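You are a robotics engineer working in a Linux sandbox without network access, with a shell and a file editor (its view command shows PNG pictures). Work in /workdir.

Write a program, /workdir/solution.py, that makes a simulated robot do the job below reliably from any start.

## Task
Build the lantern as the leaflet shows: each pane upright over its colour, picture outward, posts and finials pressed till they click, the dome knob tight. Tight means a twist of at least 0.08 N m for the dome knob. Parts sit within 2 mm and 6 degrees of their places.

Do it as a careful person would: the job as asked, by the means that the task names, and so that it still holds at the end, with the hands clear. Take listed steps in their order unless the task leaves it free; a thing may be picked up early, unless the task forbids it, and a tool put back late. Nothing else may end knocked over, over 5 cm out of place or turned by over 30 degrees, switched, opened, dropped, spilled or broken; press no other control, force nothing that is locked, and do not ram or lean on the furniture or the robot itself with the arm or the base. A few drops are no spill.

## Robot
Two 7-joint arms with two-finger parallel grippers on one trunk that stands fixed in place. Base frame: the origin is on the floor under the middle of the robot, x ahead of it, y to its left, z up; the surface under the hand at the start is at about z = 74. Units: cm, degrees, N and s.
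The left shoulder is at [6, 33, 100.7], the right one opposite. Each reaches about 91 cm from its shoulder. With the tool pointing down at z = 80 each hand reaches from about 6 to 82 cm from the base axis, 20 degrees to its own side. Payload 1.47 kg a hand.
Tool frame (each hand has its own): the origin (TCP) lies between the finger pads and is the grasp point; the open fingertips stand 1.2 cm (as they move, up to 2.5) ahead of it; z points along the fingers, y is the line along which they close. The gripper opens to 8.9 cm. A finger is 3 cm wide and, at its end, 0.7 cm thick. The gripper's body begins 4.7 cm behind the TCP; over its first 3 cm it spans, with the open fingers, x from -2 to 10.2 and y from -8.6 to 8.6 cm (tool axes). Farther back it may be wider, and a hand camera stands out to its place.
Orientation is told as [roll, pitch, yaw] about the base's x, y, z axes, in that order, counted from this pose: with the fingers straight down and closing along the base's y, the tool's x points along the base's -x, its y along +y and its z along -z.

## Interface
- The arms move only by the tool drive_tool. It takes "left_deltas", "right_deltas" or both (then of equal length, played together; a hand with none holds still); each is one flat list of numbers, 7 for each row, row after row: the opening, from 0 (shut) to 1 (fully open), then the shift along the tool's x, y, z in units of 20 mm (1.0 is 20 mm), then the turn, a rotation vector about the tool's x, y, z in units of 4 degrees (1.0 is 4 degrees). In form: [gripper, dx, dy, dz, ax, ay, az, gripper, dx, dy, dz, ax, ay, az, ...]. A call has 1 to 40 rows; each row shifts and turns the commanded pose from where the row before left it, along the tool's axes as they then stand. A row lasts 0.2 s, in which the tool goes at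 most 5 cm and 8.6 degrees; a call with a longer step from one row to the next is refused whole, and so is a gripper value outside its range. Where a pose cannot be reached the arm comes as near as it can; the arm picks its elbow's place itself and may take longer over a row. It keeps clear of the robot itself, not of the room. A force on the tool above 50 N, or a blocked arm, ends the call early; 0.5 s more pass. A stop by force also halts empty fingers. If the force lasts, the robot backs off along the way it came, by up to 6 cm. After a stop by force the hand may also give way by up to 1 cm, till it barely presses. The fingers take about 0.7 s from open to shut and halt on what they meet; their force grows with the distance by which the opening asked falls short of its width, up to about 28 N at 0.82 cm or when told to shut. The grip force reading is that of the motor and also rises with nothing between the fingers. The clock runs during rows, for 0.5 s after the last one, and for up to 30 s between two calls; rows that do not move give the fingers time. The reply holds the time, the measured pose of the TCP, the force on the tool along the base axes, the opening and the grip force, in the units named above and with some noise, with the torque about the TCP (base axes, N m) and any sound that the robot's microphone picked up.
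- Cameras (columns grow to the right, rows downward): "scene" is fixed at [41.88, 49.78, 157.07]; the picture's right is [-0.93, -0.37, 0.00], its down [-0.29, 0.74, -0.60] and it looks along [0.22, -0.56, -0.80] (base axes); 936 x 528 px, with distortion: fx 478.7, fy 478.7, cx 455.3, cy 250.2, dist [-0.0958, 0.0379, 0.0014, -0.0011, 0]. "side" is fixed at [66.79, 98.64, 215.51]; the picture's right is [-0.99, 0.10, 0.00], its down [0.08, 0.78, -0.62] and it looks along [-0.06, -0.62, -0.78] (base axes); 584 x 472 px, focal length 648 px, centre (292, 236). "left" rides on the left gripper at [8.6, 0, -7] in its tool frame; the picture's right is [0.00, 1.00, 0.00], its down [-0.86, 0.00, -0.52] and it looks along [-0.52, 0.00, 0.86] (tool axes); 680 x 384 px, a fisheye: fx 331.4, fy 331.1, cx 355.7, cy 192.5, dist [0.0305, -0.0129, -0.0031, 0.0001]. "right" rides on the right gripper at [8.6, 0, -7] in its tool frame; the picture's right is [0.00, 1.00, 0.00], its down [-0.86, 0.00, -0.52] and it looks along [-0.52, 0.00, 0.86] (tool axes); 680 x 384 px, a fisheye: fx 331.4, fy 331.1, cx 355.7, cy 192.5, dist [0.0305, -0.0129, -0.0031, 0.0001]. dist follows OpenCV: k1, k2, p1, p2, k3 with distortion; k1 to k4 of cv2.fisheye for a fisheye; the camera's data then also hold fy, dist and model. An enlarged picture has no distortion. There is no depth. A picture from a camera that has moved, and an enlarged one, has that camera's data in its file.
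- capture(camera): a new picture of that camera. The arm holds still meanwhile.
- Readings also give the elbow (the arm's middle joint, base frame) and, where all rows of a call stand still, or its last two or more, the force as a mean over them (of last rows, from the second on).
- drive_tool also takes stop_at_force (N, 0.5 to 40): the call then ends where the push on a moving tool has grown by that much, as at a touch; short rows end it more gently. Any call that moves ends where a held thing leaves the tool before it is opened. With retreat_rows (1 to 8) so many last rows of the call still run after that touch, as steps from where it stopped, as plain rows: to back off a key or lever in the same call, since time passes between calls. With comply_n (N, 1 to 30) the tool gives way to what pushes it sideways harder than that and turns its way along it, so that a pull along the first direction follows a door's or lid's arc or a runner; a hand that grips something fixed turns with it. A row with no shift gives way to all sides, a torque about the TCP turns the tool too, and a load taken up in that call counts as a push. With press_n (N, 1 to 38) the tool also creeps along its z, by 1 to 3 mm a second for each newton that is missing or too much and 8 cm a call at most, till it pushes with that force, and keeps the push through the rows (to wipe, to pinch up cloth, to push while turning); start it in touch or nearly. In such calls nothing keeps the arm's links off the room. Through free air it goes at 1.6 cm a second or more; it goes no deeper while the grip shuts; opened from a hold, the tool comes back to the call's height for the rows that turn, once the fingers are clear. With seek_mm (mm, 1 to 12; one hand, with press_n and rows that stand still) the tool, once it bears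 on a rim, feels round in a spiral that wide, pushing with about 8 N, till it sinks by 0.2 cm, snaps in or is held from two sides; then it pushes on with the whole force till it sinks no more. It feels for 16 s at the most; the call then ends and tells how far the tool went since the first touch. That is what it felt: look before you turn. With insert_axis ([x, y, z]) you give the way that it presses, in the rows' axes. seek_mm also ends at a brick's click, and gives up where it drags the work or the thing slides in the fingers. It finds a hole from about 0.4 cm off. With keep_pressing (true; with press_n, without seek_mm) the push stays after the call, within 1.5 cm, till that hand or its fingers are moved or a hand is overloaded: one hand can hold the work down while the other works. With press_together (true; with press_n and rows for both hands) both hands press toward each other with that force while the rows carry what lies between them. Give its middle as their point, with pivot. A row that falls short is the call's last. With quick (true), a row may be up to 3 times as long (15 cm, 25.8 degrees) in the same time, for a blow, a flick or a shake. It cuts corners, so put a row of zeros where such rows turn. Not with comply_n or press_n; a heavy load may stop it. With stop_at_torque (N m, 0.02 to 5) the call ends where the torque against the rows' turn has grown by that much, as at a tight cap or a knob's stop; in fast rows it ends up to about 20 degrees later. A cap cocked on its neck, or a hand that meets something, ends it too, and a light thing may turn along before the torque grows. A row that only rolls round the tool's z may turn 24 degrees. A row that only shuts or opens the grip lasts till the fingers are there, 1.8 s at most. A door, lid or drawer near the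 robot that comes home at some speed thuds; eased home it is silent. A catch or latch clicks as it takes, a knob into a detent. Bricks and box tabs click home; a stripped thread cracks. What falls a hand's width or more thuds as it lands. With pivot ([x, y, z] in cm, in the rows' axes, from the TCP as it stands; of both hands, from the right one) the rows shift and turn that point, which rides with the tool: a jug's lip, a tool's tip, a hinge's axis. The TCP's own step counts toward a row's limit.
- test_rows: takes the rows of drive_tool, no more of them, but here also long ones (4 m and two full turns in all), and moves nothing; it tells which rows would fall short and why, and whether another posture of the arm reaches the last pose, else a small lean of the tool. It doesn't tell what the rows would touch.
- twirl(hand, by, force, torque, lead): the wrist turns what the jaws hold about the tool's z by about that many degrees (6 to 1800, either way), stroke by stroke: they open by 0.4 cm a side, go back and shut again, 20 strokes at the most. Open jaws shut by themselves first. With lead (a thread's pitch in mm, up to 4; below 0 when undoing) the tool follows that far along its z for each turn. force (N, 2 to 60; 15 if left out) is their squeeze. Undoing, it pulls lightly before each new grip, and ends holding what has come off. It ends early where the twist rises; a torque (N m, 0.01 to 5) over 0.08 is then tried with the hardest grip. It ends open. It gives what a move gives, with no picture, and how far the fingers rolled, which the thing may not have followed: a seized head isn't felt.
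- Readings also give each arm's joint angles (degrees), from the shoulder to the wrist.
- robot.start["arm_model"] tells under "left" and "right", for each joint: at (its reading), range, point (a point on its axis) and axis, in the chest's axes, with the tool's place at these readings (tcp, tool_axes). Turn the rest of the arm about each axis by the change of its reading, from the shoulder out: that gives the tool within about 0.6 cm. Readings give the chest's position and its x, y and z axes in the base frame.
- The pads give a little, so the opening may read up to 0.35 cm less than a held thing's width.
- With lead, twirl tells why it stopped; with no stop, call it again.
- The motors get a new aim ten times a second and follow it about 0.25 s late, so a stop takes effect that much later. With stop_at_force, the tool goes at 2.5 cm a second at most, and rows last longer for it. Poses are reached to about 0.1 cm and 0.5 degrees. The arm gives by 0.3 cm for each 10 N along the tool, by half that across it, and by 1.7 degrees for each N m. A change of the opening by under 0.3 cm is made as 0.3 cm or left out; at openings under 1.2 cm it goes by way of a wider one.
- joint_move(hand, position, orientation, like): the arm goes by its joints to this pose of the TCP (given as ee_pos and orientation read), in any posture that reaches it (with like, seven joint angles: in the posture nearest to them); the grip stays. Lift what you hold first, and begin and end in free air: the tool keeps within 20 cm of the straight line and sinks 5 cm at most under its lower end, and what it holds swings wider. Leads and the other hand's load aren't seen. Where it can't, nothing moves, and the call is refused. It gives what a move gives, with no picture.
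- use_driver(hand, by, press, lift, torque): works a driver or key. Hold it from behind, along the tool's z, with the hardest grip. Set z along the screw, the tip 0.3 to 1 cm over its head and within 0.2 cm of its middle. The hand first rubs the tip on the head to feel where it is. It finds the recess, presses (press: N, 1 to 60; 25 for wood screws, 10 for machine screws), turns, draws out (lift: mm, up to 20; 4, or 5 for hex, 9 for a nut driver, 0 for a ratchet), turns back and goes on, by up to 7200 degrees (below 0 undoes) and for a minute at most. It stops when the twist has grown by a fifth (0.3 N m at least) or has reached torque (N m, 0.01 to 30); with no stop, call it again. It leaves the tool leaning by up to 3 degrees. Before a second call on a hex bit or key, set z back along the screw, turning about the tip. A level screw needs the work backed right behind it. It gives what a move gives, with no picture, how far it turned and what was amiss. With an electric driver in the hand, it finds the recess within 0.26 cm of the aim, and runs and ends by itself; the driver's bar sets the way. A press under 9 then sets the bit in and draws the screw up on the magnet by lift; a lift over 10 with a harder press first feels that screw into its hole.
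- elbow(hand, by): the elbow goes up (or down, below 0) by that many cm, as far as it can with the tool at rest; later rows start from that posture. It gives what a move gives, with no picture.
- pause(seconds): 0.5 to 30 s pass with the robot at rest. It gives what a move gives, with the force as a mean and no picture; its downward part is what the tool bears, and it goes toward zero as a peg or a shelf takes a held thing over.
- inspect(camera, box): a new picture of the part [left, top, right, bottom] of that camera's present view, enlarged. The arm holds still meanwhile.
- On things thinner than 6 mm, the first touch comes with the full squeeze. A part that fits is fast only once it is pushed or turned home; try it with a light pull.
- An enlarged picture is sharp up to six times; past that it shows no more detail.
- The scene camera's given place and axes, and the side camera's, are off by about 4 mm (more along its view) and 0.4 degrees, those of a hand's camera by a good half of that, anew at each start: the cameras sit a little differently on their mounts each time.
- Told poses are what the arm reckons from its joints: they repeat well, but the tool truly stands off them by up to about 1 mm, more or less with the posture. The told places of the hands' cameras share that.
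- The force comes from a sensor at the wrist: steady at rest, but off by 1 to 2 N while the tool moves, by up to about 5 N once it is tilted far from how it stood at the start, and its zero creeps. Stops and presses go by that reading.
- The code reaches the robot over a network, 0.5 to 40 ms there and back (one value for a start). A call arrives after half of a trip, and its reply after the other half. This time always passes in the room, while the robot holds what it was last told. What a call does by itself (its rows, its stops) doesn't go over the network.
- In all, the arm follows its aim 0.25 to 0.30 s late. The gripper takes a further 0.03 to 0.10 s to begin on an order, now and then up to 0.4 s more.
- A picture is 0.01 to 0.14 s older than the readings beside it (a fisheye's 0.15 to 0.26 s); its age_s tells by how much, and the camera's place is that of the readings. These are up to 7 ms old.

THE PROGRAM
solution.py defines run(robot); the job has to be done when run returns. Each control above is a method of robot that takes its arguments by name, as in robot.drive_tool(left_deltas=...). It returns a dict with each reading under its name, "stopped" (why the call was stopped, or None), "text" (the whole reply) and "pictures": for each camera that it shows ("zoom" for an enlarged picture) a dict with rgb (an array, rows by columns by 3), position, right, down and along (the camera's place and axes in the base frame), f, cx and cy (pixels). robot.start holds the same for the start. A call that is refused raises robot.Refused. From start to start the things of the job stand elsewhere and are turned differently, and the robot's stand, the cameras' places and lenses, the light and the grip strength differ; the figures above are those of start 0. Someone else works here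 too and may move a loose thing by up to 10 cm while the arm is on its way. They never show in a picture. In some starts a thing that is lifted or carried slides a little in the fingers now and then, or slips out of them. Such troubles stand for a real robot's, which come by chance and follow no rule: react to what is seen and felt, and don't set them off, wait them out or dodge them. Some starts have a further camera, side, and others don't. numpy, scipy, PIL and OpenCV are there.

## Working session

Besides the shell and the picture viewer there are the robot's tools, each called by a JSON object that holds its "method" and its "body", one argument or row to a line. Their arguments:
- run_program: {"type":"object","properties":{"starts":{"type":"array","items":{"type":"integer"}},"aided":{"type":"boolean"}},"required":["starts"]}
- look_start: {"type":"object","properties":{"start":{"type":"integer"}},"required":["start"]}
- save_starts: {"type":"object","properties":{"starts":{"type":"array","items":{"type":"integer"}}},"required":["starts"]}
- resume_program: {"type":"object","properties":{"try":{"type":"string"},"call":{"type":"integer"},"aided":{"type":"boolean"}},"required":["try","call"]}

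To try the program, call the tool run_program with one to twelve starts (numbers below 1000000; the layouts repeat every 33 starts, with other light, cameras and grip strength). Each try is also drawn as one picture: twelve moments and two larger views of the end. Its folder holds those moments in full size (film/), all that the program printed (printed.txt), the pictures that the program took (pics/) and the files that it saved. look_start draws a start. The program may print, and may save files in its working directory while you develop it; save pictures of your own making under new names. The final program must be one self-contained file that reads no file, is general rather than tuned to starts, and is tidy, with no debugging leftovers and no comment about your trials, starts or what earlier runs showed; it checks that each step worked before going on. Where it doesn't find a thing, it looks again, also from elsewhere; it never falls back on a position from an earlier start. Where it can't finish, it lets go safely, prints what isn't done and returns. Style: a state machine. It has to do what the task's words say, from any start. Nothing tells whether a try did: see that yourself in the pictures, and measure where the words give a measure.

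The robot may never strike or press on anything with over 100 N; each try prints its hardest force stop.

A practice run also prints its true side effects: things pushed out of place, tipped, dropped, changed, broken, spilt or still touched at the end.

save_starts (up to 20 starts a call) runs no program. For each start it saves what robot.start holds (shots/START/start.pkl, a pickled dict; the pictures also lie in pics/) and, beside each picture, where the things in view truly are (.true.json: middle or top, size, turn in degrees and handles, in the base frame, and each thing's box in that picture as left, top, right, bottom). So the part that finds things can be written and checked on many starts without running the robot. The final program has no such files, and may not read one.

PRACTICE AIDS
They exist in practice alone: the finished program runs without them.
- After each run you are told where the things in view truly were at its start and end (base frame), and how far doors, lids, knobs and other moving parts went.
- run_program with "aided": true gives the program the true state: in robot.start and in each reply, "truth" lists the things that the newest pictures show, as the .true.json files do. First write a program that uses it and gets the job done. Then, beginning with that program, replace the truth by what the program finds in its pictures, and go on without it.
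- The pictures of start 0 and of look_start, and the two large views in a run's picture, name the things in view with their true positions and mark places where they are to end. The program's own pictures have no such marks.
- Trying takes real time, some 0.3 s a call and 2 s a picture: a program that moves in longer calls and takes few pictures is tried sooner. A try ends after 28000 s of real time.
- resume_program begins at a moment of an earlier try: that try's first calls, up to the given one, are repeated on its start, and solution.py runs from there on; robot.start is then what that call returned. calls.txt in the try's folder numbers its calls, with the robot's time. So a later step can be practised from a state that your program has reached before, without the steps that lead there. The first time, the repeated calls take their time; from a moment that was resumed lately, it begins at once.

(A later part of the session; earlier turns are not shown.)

```bash
cd /workdir; cat dev/src/70_builder.py; cat dev/exp/trace.py dev/exp/limit.py dev/off.py dev/plantest.py dev/build.py
```

```text
# ---------------------------------------------------------------------------------------------
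# The state machine
# ---------------------------------------------------------------------------------------------

PATIENCE = 10  # failures in a row after which the job is given up
TOUCH = 4.0  # N with which a part is felt into its place
PRESS = 42.0  # N up to which a post or a finial is pressed till it clicks
TWIST = 0.12  # N m to which the knob is tightened
SEARCH = [(0, 0), (0.14, 0), (-0.14, 0), (0, 0.14), (0, -0.14), (0.26, 0), (-0.26, 0)]


class State(Enum):
    SURVEY = auto()
    CHOOSE = auto()
    PICK = auto()
    SET_DOWN = auto()
    JOIN = auto()
    VERIFY = auto()
    FASTEN = auto()
    CHECK = auto()
    RECOVER = auto()
    FINISH = auto()
    DONE = auto()


class Builder:
    """Each state is a method of the same name that returns the next state or raises Trouble."""

    def __init__(self, robot):
        self.link = Link(robot)
        self.bench = Bench()
        self.pilot = Pilot(self.link, self.bench)
        self.planner = Planner(self.pilot, self.bench)
        self.job = None
        self.calibrated = False
        self.unfastened = []
        self.failures = 0

    def run(self):
        state = State.SURVEY
        while state is not State.DONE:
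            self.planner.doubt = 0.5 * self.failures
            try:
                state = getattr(self, state.name.lower())()
            except Trouble as trouble:
                print(f"{state.name.lower()}: {trouble}")
                self.failures += 1
                state = State.RECOVER if self.failures < PATIENCE else State.FINISH

    def survey(self):
        """Looks over the whole table, after a failure from other places, and finds every thing."""
        bench, pilot = self.bench, self.pilot
        shift = self.planner.dice.uniform(-1, 1, 3) * (3, 6, 2) * min(self.failures, 1)
        views = {hand: pilot.overview(hand, shift) for hand in pilot.hands}
        if not all(views.values()):
            raise Trouble("a hand cannot get to where it sees the table")
        if not self.calibrated:
            self.calibrate(views)
        missing = bench.survey(sum(views.values(), []), pilot.held)
        if missing and self.failures < 2:
            raise Trouble(f"the {missing[0].shape.name} is not to be seen")
        return State.CHOOSE

    def calibrate(self, views):
        """Finds each camera's colour cast, and how it sits on its mount, by views of the base."""
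        bench, base = self.bench, self.bench.base
        for hand in views:
            hand.gain = white_balance(views[hand])
        bench.find_lantern(Chart(sum(views.values(), [])))
        for hand in reversed(views):
            self.pilot.park(self.pilot.other(hand))
            hand.opening, hand.mount = 0.0, np.eye(4)
            pictures = views[hand] + self.pilot.circle_round(hand, base)
            if refine([base], pictures, NO_BOXES, base.pose, (0.3, 0.3, 0.08, 0.3, 0.3, 1.5),
                      (0.2, 0.2, 0.3, 0.4, 0.4, 0.4)) < GOOD_FIT:
                raise Trouble("the base is not where it was")
        bench.set_height(base.pose[2, 3])
        self.calibrated = True

    def choose(self):
        """Takes up the next step of the leaflet and plans it."""
        bench, planner = self.bench, self.planner
        if self.pilot.held:
            return State.SET_DOWN if self.job.seat is None else State.JOIN
        if self.unfastened:
            return State.FASTEN
        step = next((step for step in bench.steps if any(part.seat is None for part in step)), None)
        if step is None:
            return State.CHECK
        parts = [part for part in step if part.seat is None and part.pose is not None]
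        if not parts:
            raise Trouble(f"the {step[0].shape.name} is not to be seen")
        part = min(parts, key=lambda part: 100 * part.lies + norm(flat(part.middle))
                   + 20 * planner.doubt * planner.dice.random())
        early = [] if step is not bench.posts else [
            small for small in (*bench.finials, bench.knob)
            if small.pose is not None and planner.hemmed_in(small)]
        part = early[0] if early else part
        if part.shape.profile:
            bench.find_again(part, list(itertools.islice(self.pilot.close_views(part, 5.0), 2)))
        self.job = None if early else planner.standing_up(part) if part.lies else planner.joining(part)
        if not self.job and part.shape.profile:
            self.job = planner.moving(part)
        if not self.job:
            raise Trouble(f"there is no way to handle the {part.shape.name}")
        return State.PICK

    def pick(self):
        """Looks at the part from just over it, grips it and lifts it free."""
        hand, part, grasp = self.job.hand, self.job.part, self.job.grasp
        hand.opening = grasp.opening
        self.pilot.travel(hand, backed(part.pose @ inv(grasp.hold), APPROACH))
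        if not self.bench.fit_loose(part, zoom(hand, part.corners, 1.5)):
            raise Trouble(f"the {part.shape.name} is not where it was")
        self.approach(hand, part.pose @ inv(grasp.hold))
        hand.grip(0.0)
        if not -0.4 < hand.width - grasp.width < 0.3 or hand.width < grasp.width / 2:
            hand.grip(grasp.opening)
            raise Trouble(f"the fingers did not close well on the {part.shape.name}")
        hand.part, hand.hold = part, inv(hand.pose) @ part.pose
        if hand.shift(Z * HANDLING[part.shape.name].lift, step=0.6):
            raise Trouble(f"the {part.shape.name} does not come free")
        return State.SET_DOWN if self.job.seat is None else State.JOIN

    @staticmethod
    def approach(hand, tool):
        """Brings the open fingers around a part."""
        hand.settle(backed(tool, APPROACH - 0.5), 0.06)
        hand.tare()
        hand.drive(blend(hand.pose, tool, shift=0.5), stop_at_force=8)
        short = norm(hand.pose[:3, 3] - tool[:3, 3])
        hand.ease()
        if short > 0.3:
            raise Trouble("the fingers met something on their way down")

    def let_go(self):
        hand = self.job.hand
        hand.ease()
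        hand.part = None
        hand.grip(max(self.job.grasp.opening, hand.width + 1.0))
        hand.drive(blend(hand.pose, backed(hand.pose, APPROACH), shift=1.2), rest=4)

    def set_down(self):
        """Sets the part down on the mat by touch. One that is set on its foot tips upright."""
        hand, part = self.job.hand, self.job.part
        tool = self.job.goal @ inv(hand.hold)
        self.pilot.travel(hand, moved(tool, Z * 3.0))
        hand.settle(moved(tool, Z * 0.8), 0.1)
        hand.tare()
        if hand.feel_down(1.2, 1.5) > 1.0:
            raise Trouble(f"something is in the way of the {part.shape.name}")
        self.let_go()
        if not part.lies:
            part.pose = levelled(part.pose, self.bench.mat_top)
        return State.CHOOSE

    def join(self):
        """Lines the part up over its seat, feels it in and lets it go."""
        hand, part = self.job.hand, self.job.part
        how = HANDLING[part.shape.name]
        self.pilot.travel(hand, self.over_seat(how.enter + HOVER))
        for _ in range(3):
            self.measure_hold()
            error = inv(hand.pose) @ self.over_seat(how.enter + HOVER)
            if norm(error[:3, 3]) < 0.5 and norm(spin_of(error[:3, :3])) < 3:
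                break
            hand.settle(self.over_seat(how.enter + HOVER), 0.1)
        across = hand.pose[:3, 1]
        for along, aside in SEARCH:
            offset = along * np.cross(across, Z) + aside * across
            hand.settle(moved(self.over_seat(how.enter + 0.3), offset))
            hand.tare()
            if hand.feel_down(how.enter + 0.3 - how.proof, TOUCH) < 0.1:
                break
            hand.ease()
            hand.shift(Z * 0.4)
        else:
            raise Trouble(f"the {part.shape.name} does not go in")
        clicks = self.link.clicks
        if how.proof > 1.0:
            hand.feel_down(how.proof - 0.6, TOUCH + 2, step=1.5)
        height = hand.pose[2, 3] - self.over_seat(how.rest)[2, 3]
        if hand.feel_down(height + 0.3, TOUCH) > 0.65:
            raise Trouble(f"the {part.shape.name} sticks on its way in")
        self.let_go()
        if how.fastened and self.link.clicks == clicks:
            self.unfastened.append(part)
        return State.VERIFY

    def over_seat(self, height):
        """The tool's pose with the part that it holds so high over its seat."""
        return moved(self.bench.seat_pose(self.job.seat), Z * height) @ inv(self.job.hand.hold)

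    def measure_hold(self):
        """Finds the lantern, and how the part sits in the fingers, with both hands' cameras."""
        bench, hand, part = self.bench, self.job.hand, self.job.part
        scene = np.concatenate([bench.host.corners, part.corners])
        views = [zoom(hand, scene), zoom(self.pilot.other(hand), scene)]
        views[1].fingers = hand.pose @ gripper(hand.width)
        bench.fit_held(part, HANDLING[part.shape.name].waist, *views)
        hand.hold = inv(hand.pose) @ part.pose

    def verify(self):
        """Looks, from several sides if need be, whether the part has stayed in its seat."""
        bench, part, seat = self.bench, self.job.part, self.job.seat
        rest = HANDLING[part.shape.name].rest * (part in self.unfastened)
        views = itertools.chain([zoom(self.job.hand, part.corners, 2.0)],
                                itertools.islice(self.pilot.close_views(part, 2.0), 3))
        if not any(bench.sits(part, seat, rest, view) for view in views):
            self.unfastened = []
            raise Trouble(f"the {part.shape.name} is not in its place")
        part.seat, part.pose = seat, bench.seat_pose(seat)
        self.failures = 0
        return State.CHOOSE

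    def fasten(self):
        """Presses a post or a finial home with the fingertips, or screws the knob tight."""
        bench, part = self.bench, self.unfastened[0]
        screwed = part is bench.knob
        grasps = list(top_grasps(KNOB, leans=[0]) if screwed else pressing_grasps(part.shape))
        rest = Z * HANDLING[part.shape.name].rest
        for hand, grasp in self.planner.grips(part, grasps, 0.25):
            self.pilot.park(self.pilot.other(hand))
            hand.opening = grasp.opening
            if self.pilot.fly(hand, backed(part.pose @ inv(grasp.hold), APPROACH)):
                break
        else:
            raise Trouble(f"there is no way to fasten the {part.shape.name}")
        if not bench.fit_lantern(zoom(hand, np.concatenate([bench.host.corners, part.corners]))):
            raise Trouble("the lantern is not where it was")
        tool = moved(part.pose, rest) @ inv(grasp.hold)
        done = self.screw(hand, tool) if screwed else self.press(hand, tool)
        hand.drive(blend(hand.pose, backed(hand.pose, APPROACH - 2), shift=1.5))
        if not done:
            raise Trouble(f"the {part.shape.name} " + ("is not tight" if screwed else "did not click"))
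        self.unfastened.remove(part)
        self.failures = 0
        return State.CHOOSE

    def press(self, hand, tool):
        hand.settle(moved(tool, Z * 0.5), 0.08)
        hand.tare()
        clicks = self.link.clicks
        hand.feel_down(1.5, PRESS)
        hand.ease()
        return self.link.clicks > clicks

    def screw(self, hand, tool):
        self.approach(hand, tool)
        for _ in range(4):
            reply = self.link.call("twirl", hand=hand.name, by=1080, force=15, torque=TWIST, lead=1.0)
            if "rose to the torque" in str(reply["stopped"]):
                return True
        return False

    def check(self):
        """Looks over the finished lantern once more."""
        bench = self.bench
        doubtful = [bench.roof, *bench.finials, bench.knob]
        for view in itertools.islice(self.pilot.close_views(bench.roof, 3.0), 4):
            if bench.fit_lantern(view):
                doubtful = [part for part in doubtful if not bench.sits(part, part.seat, 0.0, view)]
            if not doubtful:
                return State.FINISH
        if bench.roof not in doubtful:
            for part in doubtful:
                part.seat = None
        raise Trouble(f"the {doubtful[0].shape.name} is not in its place")

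    def recover(self):
        """Takes the hands clear of everything before the table is looked over again."""
        for hand in self.pilot.hands:
            self.pilot.rise(hand)
        return State.SURVEY

    def finish(self):
        """Lets go, takes the hands clear and tells what is not done."""
        for hand in self.pilot.hands:
            with contextlib.suppress(Trouble):
                self.pilot.rise(hand)
                self.pilot.park(hand)
        undone = [f"{part.shape.name} not {'built in' if part.seat is None else 'fastened'}"
                  for step in self.bench.steps for part in step
                  if part.seat is None or part in self.unfastened]
        print("Not done: " + ", ".join(undone) if undone else "The lantern is built.")
        return State.DONE


def run(robot):
    Builder(robot).run()
import pickle, os, time, sys, traceback
np.set_printoptions(precision=2,suppress=True,linewidth=200)
os.makedirs('keep',exist_ok=True)
class G: b=None; state='init'; calls=0; views=[]; log=open('keep/log.txt','w'); t0=time.time(); stop=None; cpu=0
def log(*a):
    t=G.b.link.readings.get('t',0) if G.b else 0
    print(f'{G.calls:4d} {t:6.1f}',*a,file=G.log,flush=True)
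def snapshot():
    b=G.b; B=b.bench; j=b.job
    return dict(things=[(t.pose,t.seat) for t in (B.table,B.mat,*B.things)],state=G.state,call=G.calls,
        hands={h.name:dict(pose=h.pose,width=h.width,mount=h.mount,gain=h.gain,hold=h.hold,joints=h.joints,parked=h.parked,opening=h.opening,part=B.things.index(h.part) if h.part else None) for h in b.pilot.hands},
        job=j and dict(hand=j.hand.name,part=B.things.index(j.part),grasp=vars(j.grasp),goal=j.goal,seat=j.seat),unfastened=[B.things.index(p) for p in b.unfastened],truth=b.link.readings.get('truth'))
def wrapm(cls,name,after):
    f=getattr(cls,name) if cls else globals()[name]
    def g(*a,**k):
        t=time.time(); r=f(*a,**k); after(r,time.time()-t,*a,**k); return r
    if cls: setattr(cls,name,g)
    else: globals()[name]=g
def _view(r,dt,v,pic,hand):
    G.views.append(dict(data={k:x for k,x in G.pic.items() if k!='rgb'},focal=pic['f'],hand=hand.name,snap=snapshot())); log(f'   view {len(G.views)-1} {hand.name} f={pic["f"]:.0f}')
wrapm(View,'__init__',_view)
def _call(r,dt,link,name,**k):
    G.calls+=1
    if name in('capture','inspect'): G.pic=r['pictures']['zoom' if name=='inspect' else k['camera']]
    if r.get('heard'): log('   HEARD',r['heard'])
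    if r.get('stopped'): log('   stopped',name,str(r['stopped'])[:150])
    if name=='test_rows' and 'fall short' in r['text']: log('   test:',r['text'][:230])
    if name=='twirl': log('   twirl',r.get('fingers rolled'),r.get(k['hand']+'_ee_pos'),r.get(k['hand']+'_force'),r.get(k['hand']+'_finger_gap'))
wrapm(Link,'call',_call)
_refine=refine
def refine(things,views,blockers,pivot,sigma,*a,**k):
    before=things[0].pose; s=_refine(things,views,blockers,pivot,sigma,*a,**k)
    if sys._getframe(1).f_code.co_name!='best_fit':
        e=inv(pivot)@things[0].pose@inv(before)@pivot
        log(f'   fit {things[0].shape.name} x{len(views)} support {s:.2f}',e[:3,3],spin_of(e[:3,:3]).round(1))
    return s
_feel=Hand.feel_down
def feel(h,depth,limit,**k):
    z=h.pose[2,3]; p=h.pose[:2,3]; c=G.calls; r=_feel(h,depth,limit,**k); log(f'   feel {depth:.2f} left {r:.2f} z {h.pose[2,3]:.2f} force',h.force.round(1),'aside',h.pose[:2,3]-p,'calls',G.calls-c); return r
Hand.feel_down=feel
wrapm(Hand,'grip',lambda r,dt,h,o: log(f'   grip {o:.2f} -> {h.width:.2f}',h.force.round(1)))
wrapm(Pilot,'fly',lambda r,dt,p,h,g: log(f'   fly {h.name} {r}',g[:3,3].round(1),f'lean {angle(g[:3,2],-Z):.0f} cam {heading(g[:3,0]):.0f}',h.joints.round(0),f'slack {h.chain.slack(g):.1f}'))
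wrapm(Bench,'find_again',lambda r,dt,B,t,v: log(f'   found {t.shape.name}',t.middle,f'tilt {t.tilt:.0f} heading {heading(t.pose[:3,2]):.0f} {dt:.1f}s'))
def _survey(r,dt,B,v,held):
    log('   survey missing',[t.shape.name for t in r],f'{dt:.0f}s')
    log('     '+' | '.join(f'{t.shape.name[:6]} {t.middle.round(1).tolist()} t{t.tilt:.0f} h{heading(t.pose[:3,2 if t.lies else 0]):.0f}' for t in [B.mat]+B.known() if t.seat is None or t is B.base))
    G.views[-1]['after']=snapshot()
wrapm(Bench,'survey',_survey)
def _wrap_state(name):
    f=getattr(Builder,name)
    def g(b):
        G.b=b; G.state=name; j=b.job
        log(name.upper(),f'[{time.time()-G.t0:.0f}s]',*((j.part.shape.name,j.hand.name,'seat' if j.seat is not None else 'mat',j.goal[:3,3].round(1),f'cost {j.grasp.cost:.1f}') if name=='pick' else ()))
        if G.stop and G.stop(b,name): return State.DONE
        try: return f(b)
        except Trouble as e: log('!! TROUBLE',e); save(); raise
    setattr(Builder,name,g)
for s in State:
    if s is not State.DONE: _wrap_state(s.name.lower())
def save(): pickle.dump(dict(views=G.views,last=snapshot()),open('keep/trace.pkl','wb'))
_run=run
def run(robot):
    try: _run(robot)
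    except Exception: log(traceback.format_exc()); raise
    finally: save(); print(f'[{G.calls} calls, {len(G.views)} views, {time.time()-G.t0:.0f}s real, t={G.b.link.readings["t"]:.0f}]')
G.stop=lambda b,name: b.failures>=3
"""offline helpers"""
import sys,pickle,json,glob,time; sys.path.insert(0,'/workdir/dev')
from core import *
from montage import montage
np.set_printoptions(precision=3,suppress=True,linewidth=200)
class FH:
    def __init__(s,name,pose,mount=None,opening=8.9): s.name=name; s.side=1 if name=='left' else -1; s.pose=pose; s.mount=np.eye(4) if mount is None else mount; s.width=opening; s.gain=np.ones(3); s.part=None
def loadkeep(path):
    d=pickle.load(open(path,'rb')); hands={}; out=[]
    for v in d['views']:
        if v['hand']:
            h=hands.setdefault(v['hand'],FH(v['hand'],v['tool'],v['mount'])); h.pose=v['tool']; h.width=v.get('opening') or 0.0
            if v.get('gain') is not None: h.gain=v['gain']
            w=View(v['data'],h); w.tag=v.get('tag'); w.rgb=v['data']['rgb']; w.width=h.width; out.append(w)
    d['hands']=hands
    return out,d
def draw(v,things,blockers=NO_BOXES,im=None,col=(255,0,255),r=1,scale=1):
    if im is None: im=cv2.resize(v.picture['rgb'][:,:,::-1],None,fx=scale,fy=scale,interpolation=cv2.INTER_CUBIC)
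    for t in things:
        others=[o.boxes for o in things if o is not t]
        for tint,pts,n,px in outline(t,v,np.concatenate([blockers,*others])):
            for u in (v.pixels(pts)+.5)*scale-.5: cv2.circle(im,(int(round(u[0]*16)),int(round(u[1]*16))),int(16*r),col,-1,cv2.LINE_AA,4)
    return im
def delta(a,b):
    e=inv(a)@b; return np.r_[e[:3,3],spin_of(e[:3,:3])]
def orth(v,O,e1,e2,a,b,ppc,grid=0.5):
    A=np.arange(a[0],a[1],1/ppc)+0.5/ppc; B=np.arange(b[0],b[1],1/ppc)+0.5/ppc
    G=np.asarray(O,float)+A[None,:,None]*e1+B[:,None,None]*e2
    px=v.pixels(G); im=sample(v.picture['rgb'],px)[:,:,::-1].copy(); im[~v.shows(px,0)]=0
    for g in np.arange(np.ceil(a[0]/grid)*grid,a[1],grid): im[::3,min(im.shape[1]-1,int((g-a[0])*ppc))]=(255,255,0) if abs(g)>1e-6 else (255,0,255)
    for g in np.arange(np.ceil(b[0]/grid)*grid,b[1],grid): im[min(im.shape[0]-1,int((g-b[0])*ppc)),::3]=(255,255,0) if abs(g)>1e-6 else (255,0,255)
    return im
class Trace:
    def __init__(s,folder):
        s.folder=folder; d=pickle.load(open(f'{folder}/keep/trace.pkl','rb')); s.views=d['views']; s.last=d['last']; s.index={}
        for f in sorted(glob.glob(f'{folder}/pics/*.json')):
            if f.endswith('.true.json'): continue
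            j=json.load(open(f)); s.index.setdefault(s.key(j),[]).append(f[:-5]+'.png')
        s.hands={n:FH(n,np.eye(4)) for n in('left','right')}
    def key(s,j): return (j['f'],j['cx'],j['cy'],j.get('age_s'),*np.round(j['position'],2))
    def bench(s,snap):
        if isinstance(snap,int): snap=s.views[snap]['snap']
        B=Bench()
        for t,(p,seat) in zip((B.table,B.mat,*B.things),snap['things']): t.pose,t.seat=p,seat
        for n,h in snap['hands'].items():
            H=s.hands[n]; H.pose,H.width,H.mount,H.gain,H.hold=h['pose'],h['width'],h['mount'],h['gain'],h['hold']; H.part=None if h['part'] is None else B.things[h['part']]
        j=snap['job']; B.part=j and B.things[j['part']]; B.job=j
        return B
    def view(s,i):
        v=s.views[i]; h=v['snap']['hands'][v['hand']]; H=s.hands[v['hand']]; keep=H.pose,H.width,H.part
        H.pose,H.width=h['pose'],h['width']; H.part=None if h['part'] is None else Thing(Bench().things[h['part']].shape,h['pose']@h['hold'])
        pic={**v['data'],'rgb':cv2.imread(s.index[s.key(v['data'])][0])[:,:,::-1].copy()}
        if 'model' not in pic:
            j=v['snap']['job']; focal=v.get('focal') or FINEST*norm(apply(h['pose'],LENS[:3,3])-apply(v['snap']['things'][2+j['part']][0],(0,0,1))) if j else 1e9
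            pic=reduced(pic,focal)
        w=View(pic,H); H.pose,H.width,H.part=keep
        return w

def spy(out):
    """records the supports of refine calls"""
    import core
    if not hasattr(core,'_refine'): core._refine=core.refine
    def r(things,views,*a,**k):
        x=core._refine(things,views,*a,**k); out.append((things[0].shape.name,len(views),round(x,2))); return x
    core.refine=r
def joins(T): return [i for i,v in enumerate(T.views[:-1]) if v['snap']['state']=='join' and v['hand']==v['snap']['job']['hand'] and T.views[i+1]['hand']!=v['hand']]
def replay_join(T,i):
    B=T.bench(i); own,other=T.view(i),T.view(i+1); h=own.hand; other.fingers=h.pose@gripper(h.width); before=B.part.pose; out=[]; spy(out)
    try: B.fit_held(B.part,HANDLING[B.part.shape.name].waist,own,other)
    except Trouble as e: out.append(str(e))
    return B,own,other,before,out
def fitsize(im,n=680): return cv2.resize(im,(n,int(n*im.shape[0]/im.shape[1])))
def overlay(v,th,B,n=680,r=1):
    return draw(v,th,B.blockers(*th),r=r,scale=n/v.picture['rgb'].shape[1])
"""offline: plan every step of every layout with true poses and a kinematic stand-in for the robot"""
import sys; sys.path.insert(0,'/workdir/dev')
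from off import *
from truth import truth
import core
class Fake:
    class Refused(Exception): pass
    def __init__(s,n):
        s.start=pickle.load(open(f'/workdir/shots/{n}/start.pkl','rb')); s.r=dict(s.start); s.hands={}; s.tests=0
    def capture(s,camera): return s.r
    def walk(s,kw):
        (k,rows),=[(k,v) for k,v in kw.items() if k.endswith('deltas')]
        h=s.hands[k[:-7]]; p=h.pose; q=h.joints; worst=0; ok=True
        for r in np.reshape(rows,(-1,7)):
            goal=p@frame(spin(r[4:]*4),r[1:4]*2)
            for g in blend(p,goal,shift=8,turn=20):
                q2=h.chain.solve(g,q)
                if q2 is None: ok=False
                else: q=q2
                if abs(q[6])>195: ok=False
            p=goal
        return h,p,q,r[0],ok
    def drive_tool(s,**kw):
        h,p,q,o,ok=s.walk(kw)
        s.r=dict(s.r); n=h.name
        s.r[n+'_ee_pos']=p[:3,3]; s.r[n+'_orientation']=Rotation.from_matrix(p[:3,:3]@TOOL_DOWN).as_euler('xyz',degrees=True); s.r[n+'_joint angles']=q
        s.r[n+'_finger_gap']=o*8.9; s.r['stopped']=None
        return s.r
    def test_rows(s,**kw):
        s.tests+=1
        return {'text':'ok' if s.walk(kw)[-1] else 'fall short'}
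def setup(n):
    F=Fake(n); link=Link(F); B=Bench(); P=Pilot(link,B); F.hands={h.name:h for h in P.hands}
    T=truth(n); g=[t for t in T if t['name']=='green pane'][0]['centre']; b=np.array([round(g[0]+11.2),round(g[1]-16.3),74.8])
    B.base.pose=turned(0,b); B.mat.pose=turned(0,b+[-2.5,0,-0.8]); B.leaflet.pose=turned(0,b+[17,0,-0.8])
    B.racks[0].pose=turned(0,b+[10,-21.5,0]); B.racks[1].pose=turned(0,b+[-11,21.5,0]); B.racks[2].pose=turned(0,b+[5,21.5,0])
    posts=iter(B.posts); fin=iter(B.finials); rng=np.random.default_rng(n)
    for t in T:
        c=np.array(t['centre']); nm=t['name']
        if nm=='grooved post': next(posts).pose=turned(0,(*c[:2],76.3))
        elif nm.endswith('pane'): B.panes[nm.split()[0]].pose=turned(180,(*c[:2],75.4))
        elif nm=='lantern roof': B.roof.pose=turned(t['yaw'],(*c[:2],74.8))
        elif nm in('corner finial','dome knob','battery tea light'):
            th={'d':B.knob,'b':B.tea_light}.get(nm[0]) or next(fin)
            R=spin(Z*(t['yaw']+rng.choice([0,90,180,270])))@spin(Y*t['tilt'])
            th.pose=frame(R,c-R@Z*t['size'][2]/2); B.tidy(th)
    return F,link,B,P,Planner(P,B),b
def describe(job,b):
    t=job.part.pose@inv(job.grasp.hold); g=job.goal@inv(job.grasp.hold)
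    return f"{job.hand.name[0].upper()}[{angle(t[:3,2],-Z):.0f}°/{heading(t[:3,0]):.0f}>{angle(g[:3,2],-Z):.0f}°/{heading(g[:3,0]):.0f} c{job.grasp.cost:.1f}]"
def do(job,P,B):
    h=job.hand; h.opening=job.grasp.opening
    P.travel(h,backed(job.part.pose@inv(job.grasp.hold),APPROACH))
    how=HANDLING[job.part.shape.name]
    h.opening=job.grasp.width; h.drive(blend(h.pose,moved(job.part.pose@inv(job.grasp.hold),Z*how.lift)))
    h.part,h.hold=job.part,job.grasp.hold; job.part.pose=h.pose@h.hold
    P.travel(h,moved(job.goal,Z*(3 if job.seat is None else how.enter+HOVER))@inv(h.hold))
    h.part=None; h.opening=job.grasp.opening; job.part.pose=job.goal
    h.drive(blend(h.pose,backed(moved(job.goal,Z*how.rest)@inv(job.grasp.hold),APPROACH)))
    if job.seat is not None: job.part.seat=job.seat
    elif not job.part.lies: job.part.pose=levelled(job.goal,74.8)
    else: B.tidy(job.part)
if __name__=='__main__':
  for n in map(int,sys.argv[1:]):
    F,link,B,P,pl,b=setup(n); out=[]; t0=time.time()
    try:
        for step in B.steps:
            if step is B.posts:
                for small in (*B.finials,B.knob):
                    if pl.hemmed_in(small):
                        j=pl.moving(small); out.append(f'clear{(small.middle-b)[:2].round(0)}'+(describe(j,b)+str((j.goal[:3,3]-b)[:2].round(0)) if j else 'NONE'))
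                        if j: do(j,P,B)
            for part in sorted(step,key=lambda p:norm(flat(p.middle))):
                for k in range(5):
                    t1=time.time()
                    j=pl.standing_up(part) if part.lies else pl.joining(part); kind='up' if part.lies else part.shape.name[:4]
                    if not j and part.shape.profile: j=pl.moving(part); kind='MOVE'+str((part.middle-b).round(0))
                    if not j: out.append('NONE:'+part.shape.name+str((part.middle-b).round(0))); break
                    if kind not in('up',) and (j.grasp.cost>0.1 or 'MOVE' in kind) or j.grasp.cost>1.2 or time.time()-t1>4: out.append(kind+describe(j,b)+(f'{time.time()-t1:.0f}s' if time.time()-t1>4 else ''))
                    do(j,P,B)
                    if j.seat is not None:
                        if HANDLING[part.shape.name].fastened:
                            gs=list(top_grasps(KNOB,[0]) if part is B.knob else pressing_grasps(part.shape)); r=next(pl.grips(part,gs,0.25),None)
                            if r is None: out.append('NOFASTEN')
                            elif r[1].cost>0: out.append(f'press{r[1].cost*5:.0f}')
                        break
    except Trouble as e: out.append(f'TROUBLE {e} {part.shape.name} {describe(j,b)}')
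    print(n,b[:2],f'{time.time()-t0:.0f}s',F.tests,' '.join(out),flush=True)
"""python3 dev/build.py [experiment.py]: joins dev/src/*.py (and an experiment) into solution.py"""
import glob, sys
text=''.join(open(f).read() for f in sorted(glob.glob('/workdir/dev/src/*.py')))
open('/workdir/dev/core.py','w').write(text)
for extra in sys.argv[1:]:
    text+='\n\n'+open(extra).read()
open('/workdir/solution.py','w').write(text.rstrip()+'\n')
compile(text,'solution.py','exec')
```

```bash
cd /workdir; grep -v "view\|HEARD" runs/022_start200/keep/log.txt | cut -c1-170 | head -150
```

```text
   2    0.0 SURVEY [2s]
   5   11.3    fly left True [ 33.9  30.9 113.3] lean 26 cam 123 [-32. -48.   8. 132.  32.  92.  98.] slack 28.2
   7   14.9    fly right True [ 36.5 -24.  111.2] lean 8 cam 180 [  79.  -50.  -34.  125.  -32.   94. -130.] slack 25.0
  10   22.1    fly right True [ 49.2 -24.  107.2] lean 36 cam -0 [ 30. -32. -13. 142. -28.  37.  33.] slack 32.3
  13   25.6    fly right True [ 49.2  -2.  107.2] lean 36 cam -0 [ 32.  -9.  11. 121. -32.  45.  61.] slack 22.6
  16   31.4    fly right True [ 33.9 -30.9 113.3] lean 26 cam -123 [ 11. -50. -15. 134.  10.  81. 122.] slack 28.2
  19   42.9    fly left True [ 36.5   2.  111.2] lean 8 cam 180 [  43.  -13.    5.  108.   -5.   79. -132.] slack 17.0
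  22   46.3    fly left True [ 36.5  26.  111.2] lean 8 cam 180 [  35.  -39.  -13.  128.  -12.   84. -155.] slack 25.3
  25   53.6    fly left True [ 49.2  22.  107.2] lean 36 cam -0 [-13. -34.  27. 142.  11.  34.   8.] slack 31.8
  28   58.6    fly left True [50.7 -4.  92.4] lean 30 cam -0 [-76. -24. 116. 120.  -0.  28.  47.] slack 21.6
  31   63.5    fly left True [49.9 -9.4 91.3] lean 15 cam -90 [-105.  -26.  148.  100.    4.   47.  -45.] slack 14.0
  34   68.3    fly left True [48.6 -4.  91.8] lean 0 cam 180 [-114.  -23.  151.   98.   13.   62. -147.] slack 13.5
  38   78.5    fly left True [49.9  1.4 91.3] lean 15 cam 90 [-69. -42.  97. 116.  44.  51.  99.] slack 21.3
  39   78.5    fit base x7 support 0.81 [-0.05  0.06 -0.02] [-0.1 -0.1 -0.2]
  41   83.9    fly left True [ 33.9  26.9 113.3] lean 26 cam 123 [-36. -52.  15. 133.  37.  94. 100.] slack 28.9
  43   90.3    fly right True [50.6 -4.  92.3] lean 30 cam -0 [ 31.   3.   5. 130. -40.  29.  69.] slack 27.1
  46   95.2    fly right True [49.8  1.4 91.2] lean 15 cam 90 [ 26.  13.  16. 114. -20.  44. -35.] slack 19.6
  49  100.0    fly right True [48.6 -4.  91.8] lean 0 cam 180 [   9.   13.   27.  111.   -7.   58. -141.] slack 18.2
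  53  110.2    fly right True [49.8 -9.4 91.2] lean 15 cam -90 [ 21.   1.  10. 129. -13.  37. 130.] slack 25.9
  54  110.2    fit base x7 support 0.84 [ 0.06  0.02 -0.04] [ 0.2 -0.1  0.1]
  54  110.2    survey missing [] 12s
  54  110.2      mat [51.5, -4.0, 74.3] t0 h0 | base [54.0, -4.0, 75.7] t0 h0 | roof [52.0, -30.2, 76.2] t1 h0 | post [64.1, -33.4, 81.1] t0 h1 | post [64.0, -28.1, 81.2]
  54  110.2 CHOOSE [90s]
  56  127.0    fly right True [65.9 -4.7 87.3] lean 20 cam -90 [ 11.  38.  12.  83.  14.  53. 102.] slack 8.6
  59  131.8    fly right True [65.   3.5 89.9] lean 20 cam -0 [ 25.  37.  12.  83. -25.  47.  49.] slack 8.9
  60  131.8    found tea light [65.93  3.51 75.76] tilt 0 heading 0 0.2s
  62  137.8    fly right True [ 33.9 -35.  113.3] lean 26 cam -123 [ -7. -46. -11. 132.  16.  85. 107.] slack 27.2
  63  137.8 PICK [105s] tea light left seat [54.  -4.  75.7] cost 0.0
  66  148.7    fly left True [65.9  3.5 83.9] lean 0 cam -150 [   4.   53.   36.   68.  -30.   68. -109.] slack 5.2
  67  148.7    fit tea light x1 support 0.62 [-0.02 -0.05  0.  ] [ 1.2 -1.9  0. ]
  73  158.9    grip 0.00 -> 3.71 [-0.4 -0.1  0.4]
  74  160.5 JOIN [118s]
  76  167.1    fly left True [54.1 -4.2 81.7] lean 0 cam -30 [ 22.  37.  20.  92. -15.  53.  16.] slack 11.4
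  78  167.1    fit base x1 support 0.84 [0.04 0.03 0.1 ] [-0.1  0.2  0.1]
  78  167.1    fit base x1 support 0.90 [0.08 0.21 0.19] [ 0.3 -0.2 -0. ]
  78  167.1    fit tea light x2 support 0.39 [ 0.02  0.04 -0.06] [ 0.   0.9 -0. ]
  78  167.1    fit tea light x2 support 0.40 [ 0.02  0.04 -0.07] [0.  1.3 0. ]
  85  176.3    feel 0.65 left 0.03 z 79.57 force [ 0.1 -0.1  0.1] aside [0.04 0.01] calls 5
  90  182.2    feel 0.57 left 0.26 z 79.26 force [-2.6  1.5  6.1] aside [-0.02 -0.02] calls 5
  93  186.1    grip 5.35 -> 5.30 [-0.2 -0.1  0.2]
  94  188.4 VERIFY [145s]
  95  188.4    fit tea light x1 support 0.77 [-0.   -0.04 -0.02] [ 0.1 -0.1  0.1]
  95  188.4 CHOOSE [146s]
  97  191.8    fly left True [63.3 -0.9 89.9] lean 20 cam -30 [ 14.  30.  20.  97. -17.  36.  12.] slack 13.0
 100  198.3    fly left True [60.3 -1.4 89.4] lean 0 cam 180 [   3.   46.   45.   74.  -32.   72. -131.] slack 6.7
 101  198.3    found finial [64.13 -1.4  75.79] tilt 87 heading 152 0.5s
 104  210.1    fly left True [ 33.9  26.9 113.3] lean 26 cam 123 [-44. -54.  18. 132.  41.  98.  97.] slack 28.9
 105  210.1 PICK [160s] finial right mat [39.5 -9.  75.6] cost 0.6
 108  220.9    fly right True [64.3 -1.5 83.5] lean 3 cam 152 [  29.   48.   -2.   68.    5.   66. -127.] slack 4.9
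 109  220.9    fit finial x1 support 0.80 [-0.07  0.08  0.03] [-2.4 -0.8 -0.4]
 112  227.3    grip 0.00 -> 1.72 [-0.   0.2  0.1]
 113  228.9 SET_DOWN [170s]
 115  233.2    fly right True [38.3 -9.  80.3] lean 0 cam -180 [  32.    4.    4.  142.   -0.   34. -143.] slack 32.0
 122  242.0    feel 1.20 left 0.61 z 77.53 force [-0.7 -0.5  2.4] aside [0.   0.02] calls 6
 124  244.7    grip 3.15 -> 3.12 [-0.1 -0.1  0. ]
 125  247.1 CHOOSE [185s]
 126  247.1 PICK [185s] post right seat [58.7  0.7 76.8] cost 0.0
 129  257.3    fly right True [ 64.  -17.7  91.1] lean 0 cam -89 [ 31.  29. -20.  89.  10.  64.  98.] slack 10.3
 130  257.3    fit post x1 support 0.87 [ 0.02 -0.03  0.01] [ 0.4  0.1 -0.5]
 134  264.8    grip 0.00 -> 1.60 [-0.  -0.   0.3]
 135  266.4 JOIN [197s]
 137  272.0    fly right True [58.8  0.7 88.3] lean 0 cam 0 [35. 35. -3. 82.  2. 63. 31.] slack 8.3
 139  272.0    fit base x1 support 0.83 [-0.04  0.09  0.03] [ 0.2  0.4 -0. ]
 139  272.0    fit base x1 support 0.84 [ 0.08 -0.15  0.15] [-0.2 -0.2 -0. ]
 139  272.0    fit post x2 support 0.81 [ 0.06 -0.05  0.02] [-0.1 -0.5 -0.4]
 139  272.0    fit post x2 support 0.81 [ 0.05 -0.05  0.02] [-0.1 -0.4 -0.4]
 146  281.0    feel 0.75 left 0.01 z 86.02 force [-0.2 -0.1  0.2] aside [-0.01 -0.03] calls 6
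 151  286.8    feel 0.65 left 0.33 z 85.70 force [-1.4 -1.1  4.9] aside [0.04 0.02] calls 5
 155  291.9    grip 3.20 -> 3.20 [-0.1 -0.2  0.3]
 156  294.2 VERIFY [224s]
 157  294.2    fit post x1 support 0.82 [-0.   -0.02  0.07] [ 0.   0.3 -0.1]
 157  294.2 CHOOSE [225s]
 157  294.2 FASTEN [225s]
 159  300.4    fly right True [58.5  0.6 95.2] lean 0 cam 120 [ 20.  33.  18.  76. -10.  73. -82.] slack 6.8
 160  300.4    fit base x1 support 0.83 [-0.01 -0.04  0.04] [ 0.2  0.1 -0.1]
 171  314.6    feel 1.50 left 0.91 z 89.26 force [-1.8 -1.6 14.5] aside [0.14 0.11] calls 10
 176  320.8 CHOOSE [245s]
 177  320.8 PICK [245s] post right seat [58.7 -8.7 76.8] cost 0.0
 179  329.2    fly right True [ 64.  -22.9  91.1] lean 0 cam -92 [ 28.  27. -22.  92.  11.  63.  95.] slack 11.5
 180  329.2    fit post x1 support 0.89 [0.01 0.02 0.01] [0.4 0.2 1.9]
 184  337.2    grip 0.00 -> 1.60 [-0.1 -0.1  0.2]
 185  338.7 JOIN [255s]
 187  344.1    fly right True [58.7 -8.7 88.2] lean 0 cam -0 [28. 26. -4. 97.  2. 57. 24.] slack 12.9
 189  344.1    fit base x1 support 0.88 [-0.01  0.03  0.02] [-0.1  0.3  0.1]
 189  344.1    fit base x1 support 0.89 [ 0.13 -0.14  0.12] [-0.2 -0.2 -0.1]
 189  344.1    fit post x2 support 0.81 [ 0.14 -0.03 -0.01] [-0.3 -0.4 -0.1]
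 189  344.1    fit post x2 support 0.81 [ 0.15 -0.03 -0.02] [-0.3 -0.4 -0.1]
 198  355.9    feel 0.75 left 0.00 z 85.94 force [ 0.1  0.2 -0. ] aside [0.01 0.  ] calls 6
 202  360.5    feel 0.66 left 0.35 z 85.63 force [-0.5 -0.1  4.1] aside [0.06 0.04] calls 4
 205  364.4    grip 3.20 -> 3.20 [0.  0.  0.1]
 206  366.8 VERIFY [283s]
 207  366.8    fit post x1 support 0.80 [-0.01 -0.03  0.08] [ 0.1 -0.   0. ]
 207  366.8 CHOOSE [284s]
 207  366.8 FASTEN [284s]
 209  372.9    fly right True [58.5 -8.8 95.2] lean 0 cam 120 [ 15.  22.  12.  90.  -5.  68. -92.] slack 11.0
 210  372.9    fit base x1 support 0.80 [ 0.03 -0.05 -0.02] [-0.2 -0.1  0.1]
 221  387.1    feel 1.50 left 1.01 z 89.25 force [-2.1 -2.4 17.5] aside [ 0.27 -0.02] calls 10
 225  392.2 CHOOSE [305s]
 226  392.2 PICK [305s] post right seat [49.3  0.7 76.7] cost 0.0
 228  400.4    fly right True [ 64.1 -28.1  91. ] lean 0 cam -88 [ 24.  26. -24.  94.  12.  63.  85.] slack 12.0
 229  400.4    fit post x1 support 0.85 [0.   0.08 0.04] [ 0.2 -0.2 -1.8]
 233  408.2    grip 0.00 -> 1.60 [-0.2  0.1  0. ]
 234  409.8 JOIN [316s]
 236  415.1    fly right True [49.3  0.8 88.2] lean 0 cam 0 [ 40.  20.  -2. 106.   1.  54.  38.] slack 16.0
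 238  415.1    fit base x1 support 0.91 [0.01 0.08 0.01] [-0.   0.3  0. ]
 238  415.1    fit base x1 support 0.88 [ 0.07 -0.09  0.21] [-0.2 -0.2 -0.1]
 238  415.1    fit post x2 support 0.79 [ 0.08 -0.05 -0.07] [ 0.   0.1 -0.2]
 238  415.1    fit post x2 support 0.79 [ 0.08 -0.05 -0.07] [ 0.   0.1 -0.2]
 248  428.4    feel 0.75 left 0.03 z 85.99 force [0.3 0.  0. ] aside [0.06 0.01] calls 6
 253  434.2    feel 0.70 left 0.32 z 85.61 force [-0.5 -0.5  4.2] aside [0.02 0.01] calls 5
 256  438.1    grip 3.20 -> 3.20 [0.1 0.1 0.3]
 257  440.4 VERIFY [348s]
 258  440.4    fit post x1 support 0.89 [-0.02  0.06  0.01] [-0.   0.1  0. ]
 258  440.4 CHOOSE [349s]
 258  440.4 FASTEN [349s]
 260  446.4    fly right True [49.1  0.6 95.2] lean 0 cam 120 [ 28.  16.  11. 100.  -3.  65. -80.] slack 14.0
 261  446.4    fit base x1 support 0.86 [-0.03  0.    0.08] [ 0.  -0.2  0.1]
 273  461.8    feel 1.50 left 0.95 z 89.25 force [-5.4 -2.9 21.8] aside [0.09 0.18] calls 11
 278  468.0 CHOOSE [371s]
 279  468.0 PICK [372s] post right seat [49.3 -8.6 76.8] cost 0.0
 281  476.2    fly right True [ 64.2 -33.4  90.9] lean 0 cam -89 [ 20.  26. -26.  94.  13.  63.  80.] slack 12.0
 282  476.2    fit post x1 support 0.85 [-0.04  0.17  0.07] [ 0.1 -0.5 -1.1]
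 285  482.6    grip 0.00 -> 1.60 [ 0.1 -0.1  0.3]
 286  484.2 JOIN [381s]
 288  489.8    fly right True [49.3 -8.6 88.3] lean 0 cam 0 [ 35.  11.  -6. 118.   2.  51.  28.] slack 21.2
 290  489.8    fit base x1 support 0.86 [ 0.    0.   -0.02] [-0.1  0.3 -0.1]
 290  489.8    fit base x1 support 0.87 [ 0.1  -0.12  0.16] [-0.1 -0.2 -0. ]
 290  489.8    fit post x2 support 0.81 [ 0.14 -0.01 -0.12] [-0.1 -0.2 -0.1]
 290  489.8    fit post x2 support 0.81 [ 0.14 -0.   -0.12] [-0.1 -0.2 -0.1]
 301  504.1    feel 0.75 left 0.00 z 85.80 force [-0.1  0.1  0.1] aside [-0.03  0.01] calls 7
 305  508.8    feel 0.61 left 0.32 z 85.51 force [-0.7 -0.4  4.5] aside [0.06 0.04] calls 4
 308  512.7    grip 3.20 -> 3.20 [-0.1  0.   0.2]
 309  515.0 VERIFY [413s]
 310  515.0    fit post x1 support 0.88 [-0.04  0.02  0.04] [-0.1 -0.   0.3]
 310  515.0 CHOOSE [414s]
 310  515.0 FASTEN [414s]
 312  520.7    fly right True [49.1 -8.7 95.2] lean 0 cam 120 [ 27.   6.   2. 113.  -0.  62. -90.] slack 18.7
 313  520.7    fit base x1 support 0.85 [-0.03 -0.06  0.05] [-0.1 -0.1  0.1]
 325  536.2    feel 1.50 left 0.93 z 89.23 force [-9.7 -5.2 25.8] aside [0.12 0.07] calls 11
 330  542.4 CHOOSE [436s]
 331  542.4 PICK [436s] green pane right seat [54.   0.8 76.8] cost 0.0
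 333  546.0    fly right True [42.7 12.3 89.9] lean 0 cam 90 [ 49.  25.   3.  95.  -1.  60. -38.] slack 12.1
 334  546.0    fit green pane x1 support 0.51 [-0.19  0.05  0.11] [0.3 2.6 0.4]
 340  556.5    grip 0.00 -> 0.27 [0.1 0.1 0.1]
 341  558.3 JOIN [446s]
 343  563.3    fly right True [53.9  0.8 97.3] lean 0 cam 0 [ 46.  23. -14.  86.   5.  71.  32.] slack 9.7
 345  563.3    fit base x1 support 0.85 [-0.02  0.09  0.05] [ 0.1  0.3 -0.1]
 345  563.3    fit base x1 support 0.87 [ 0.1  -0.14  0.19] [-0.1 -0.1  0. ]
 345  563.3    fit green pane x2 support 0.45 [ 0.13 -0.04 -0.14] [-0.4  0.1  0.3]
 345  563.3    fit green pane x2 support 0.45 [ 0.13 -0.05 -0.14] [-0.4  0.1  0.3]
```

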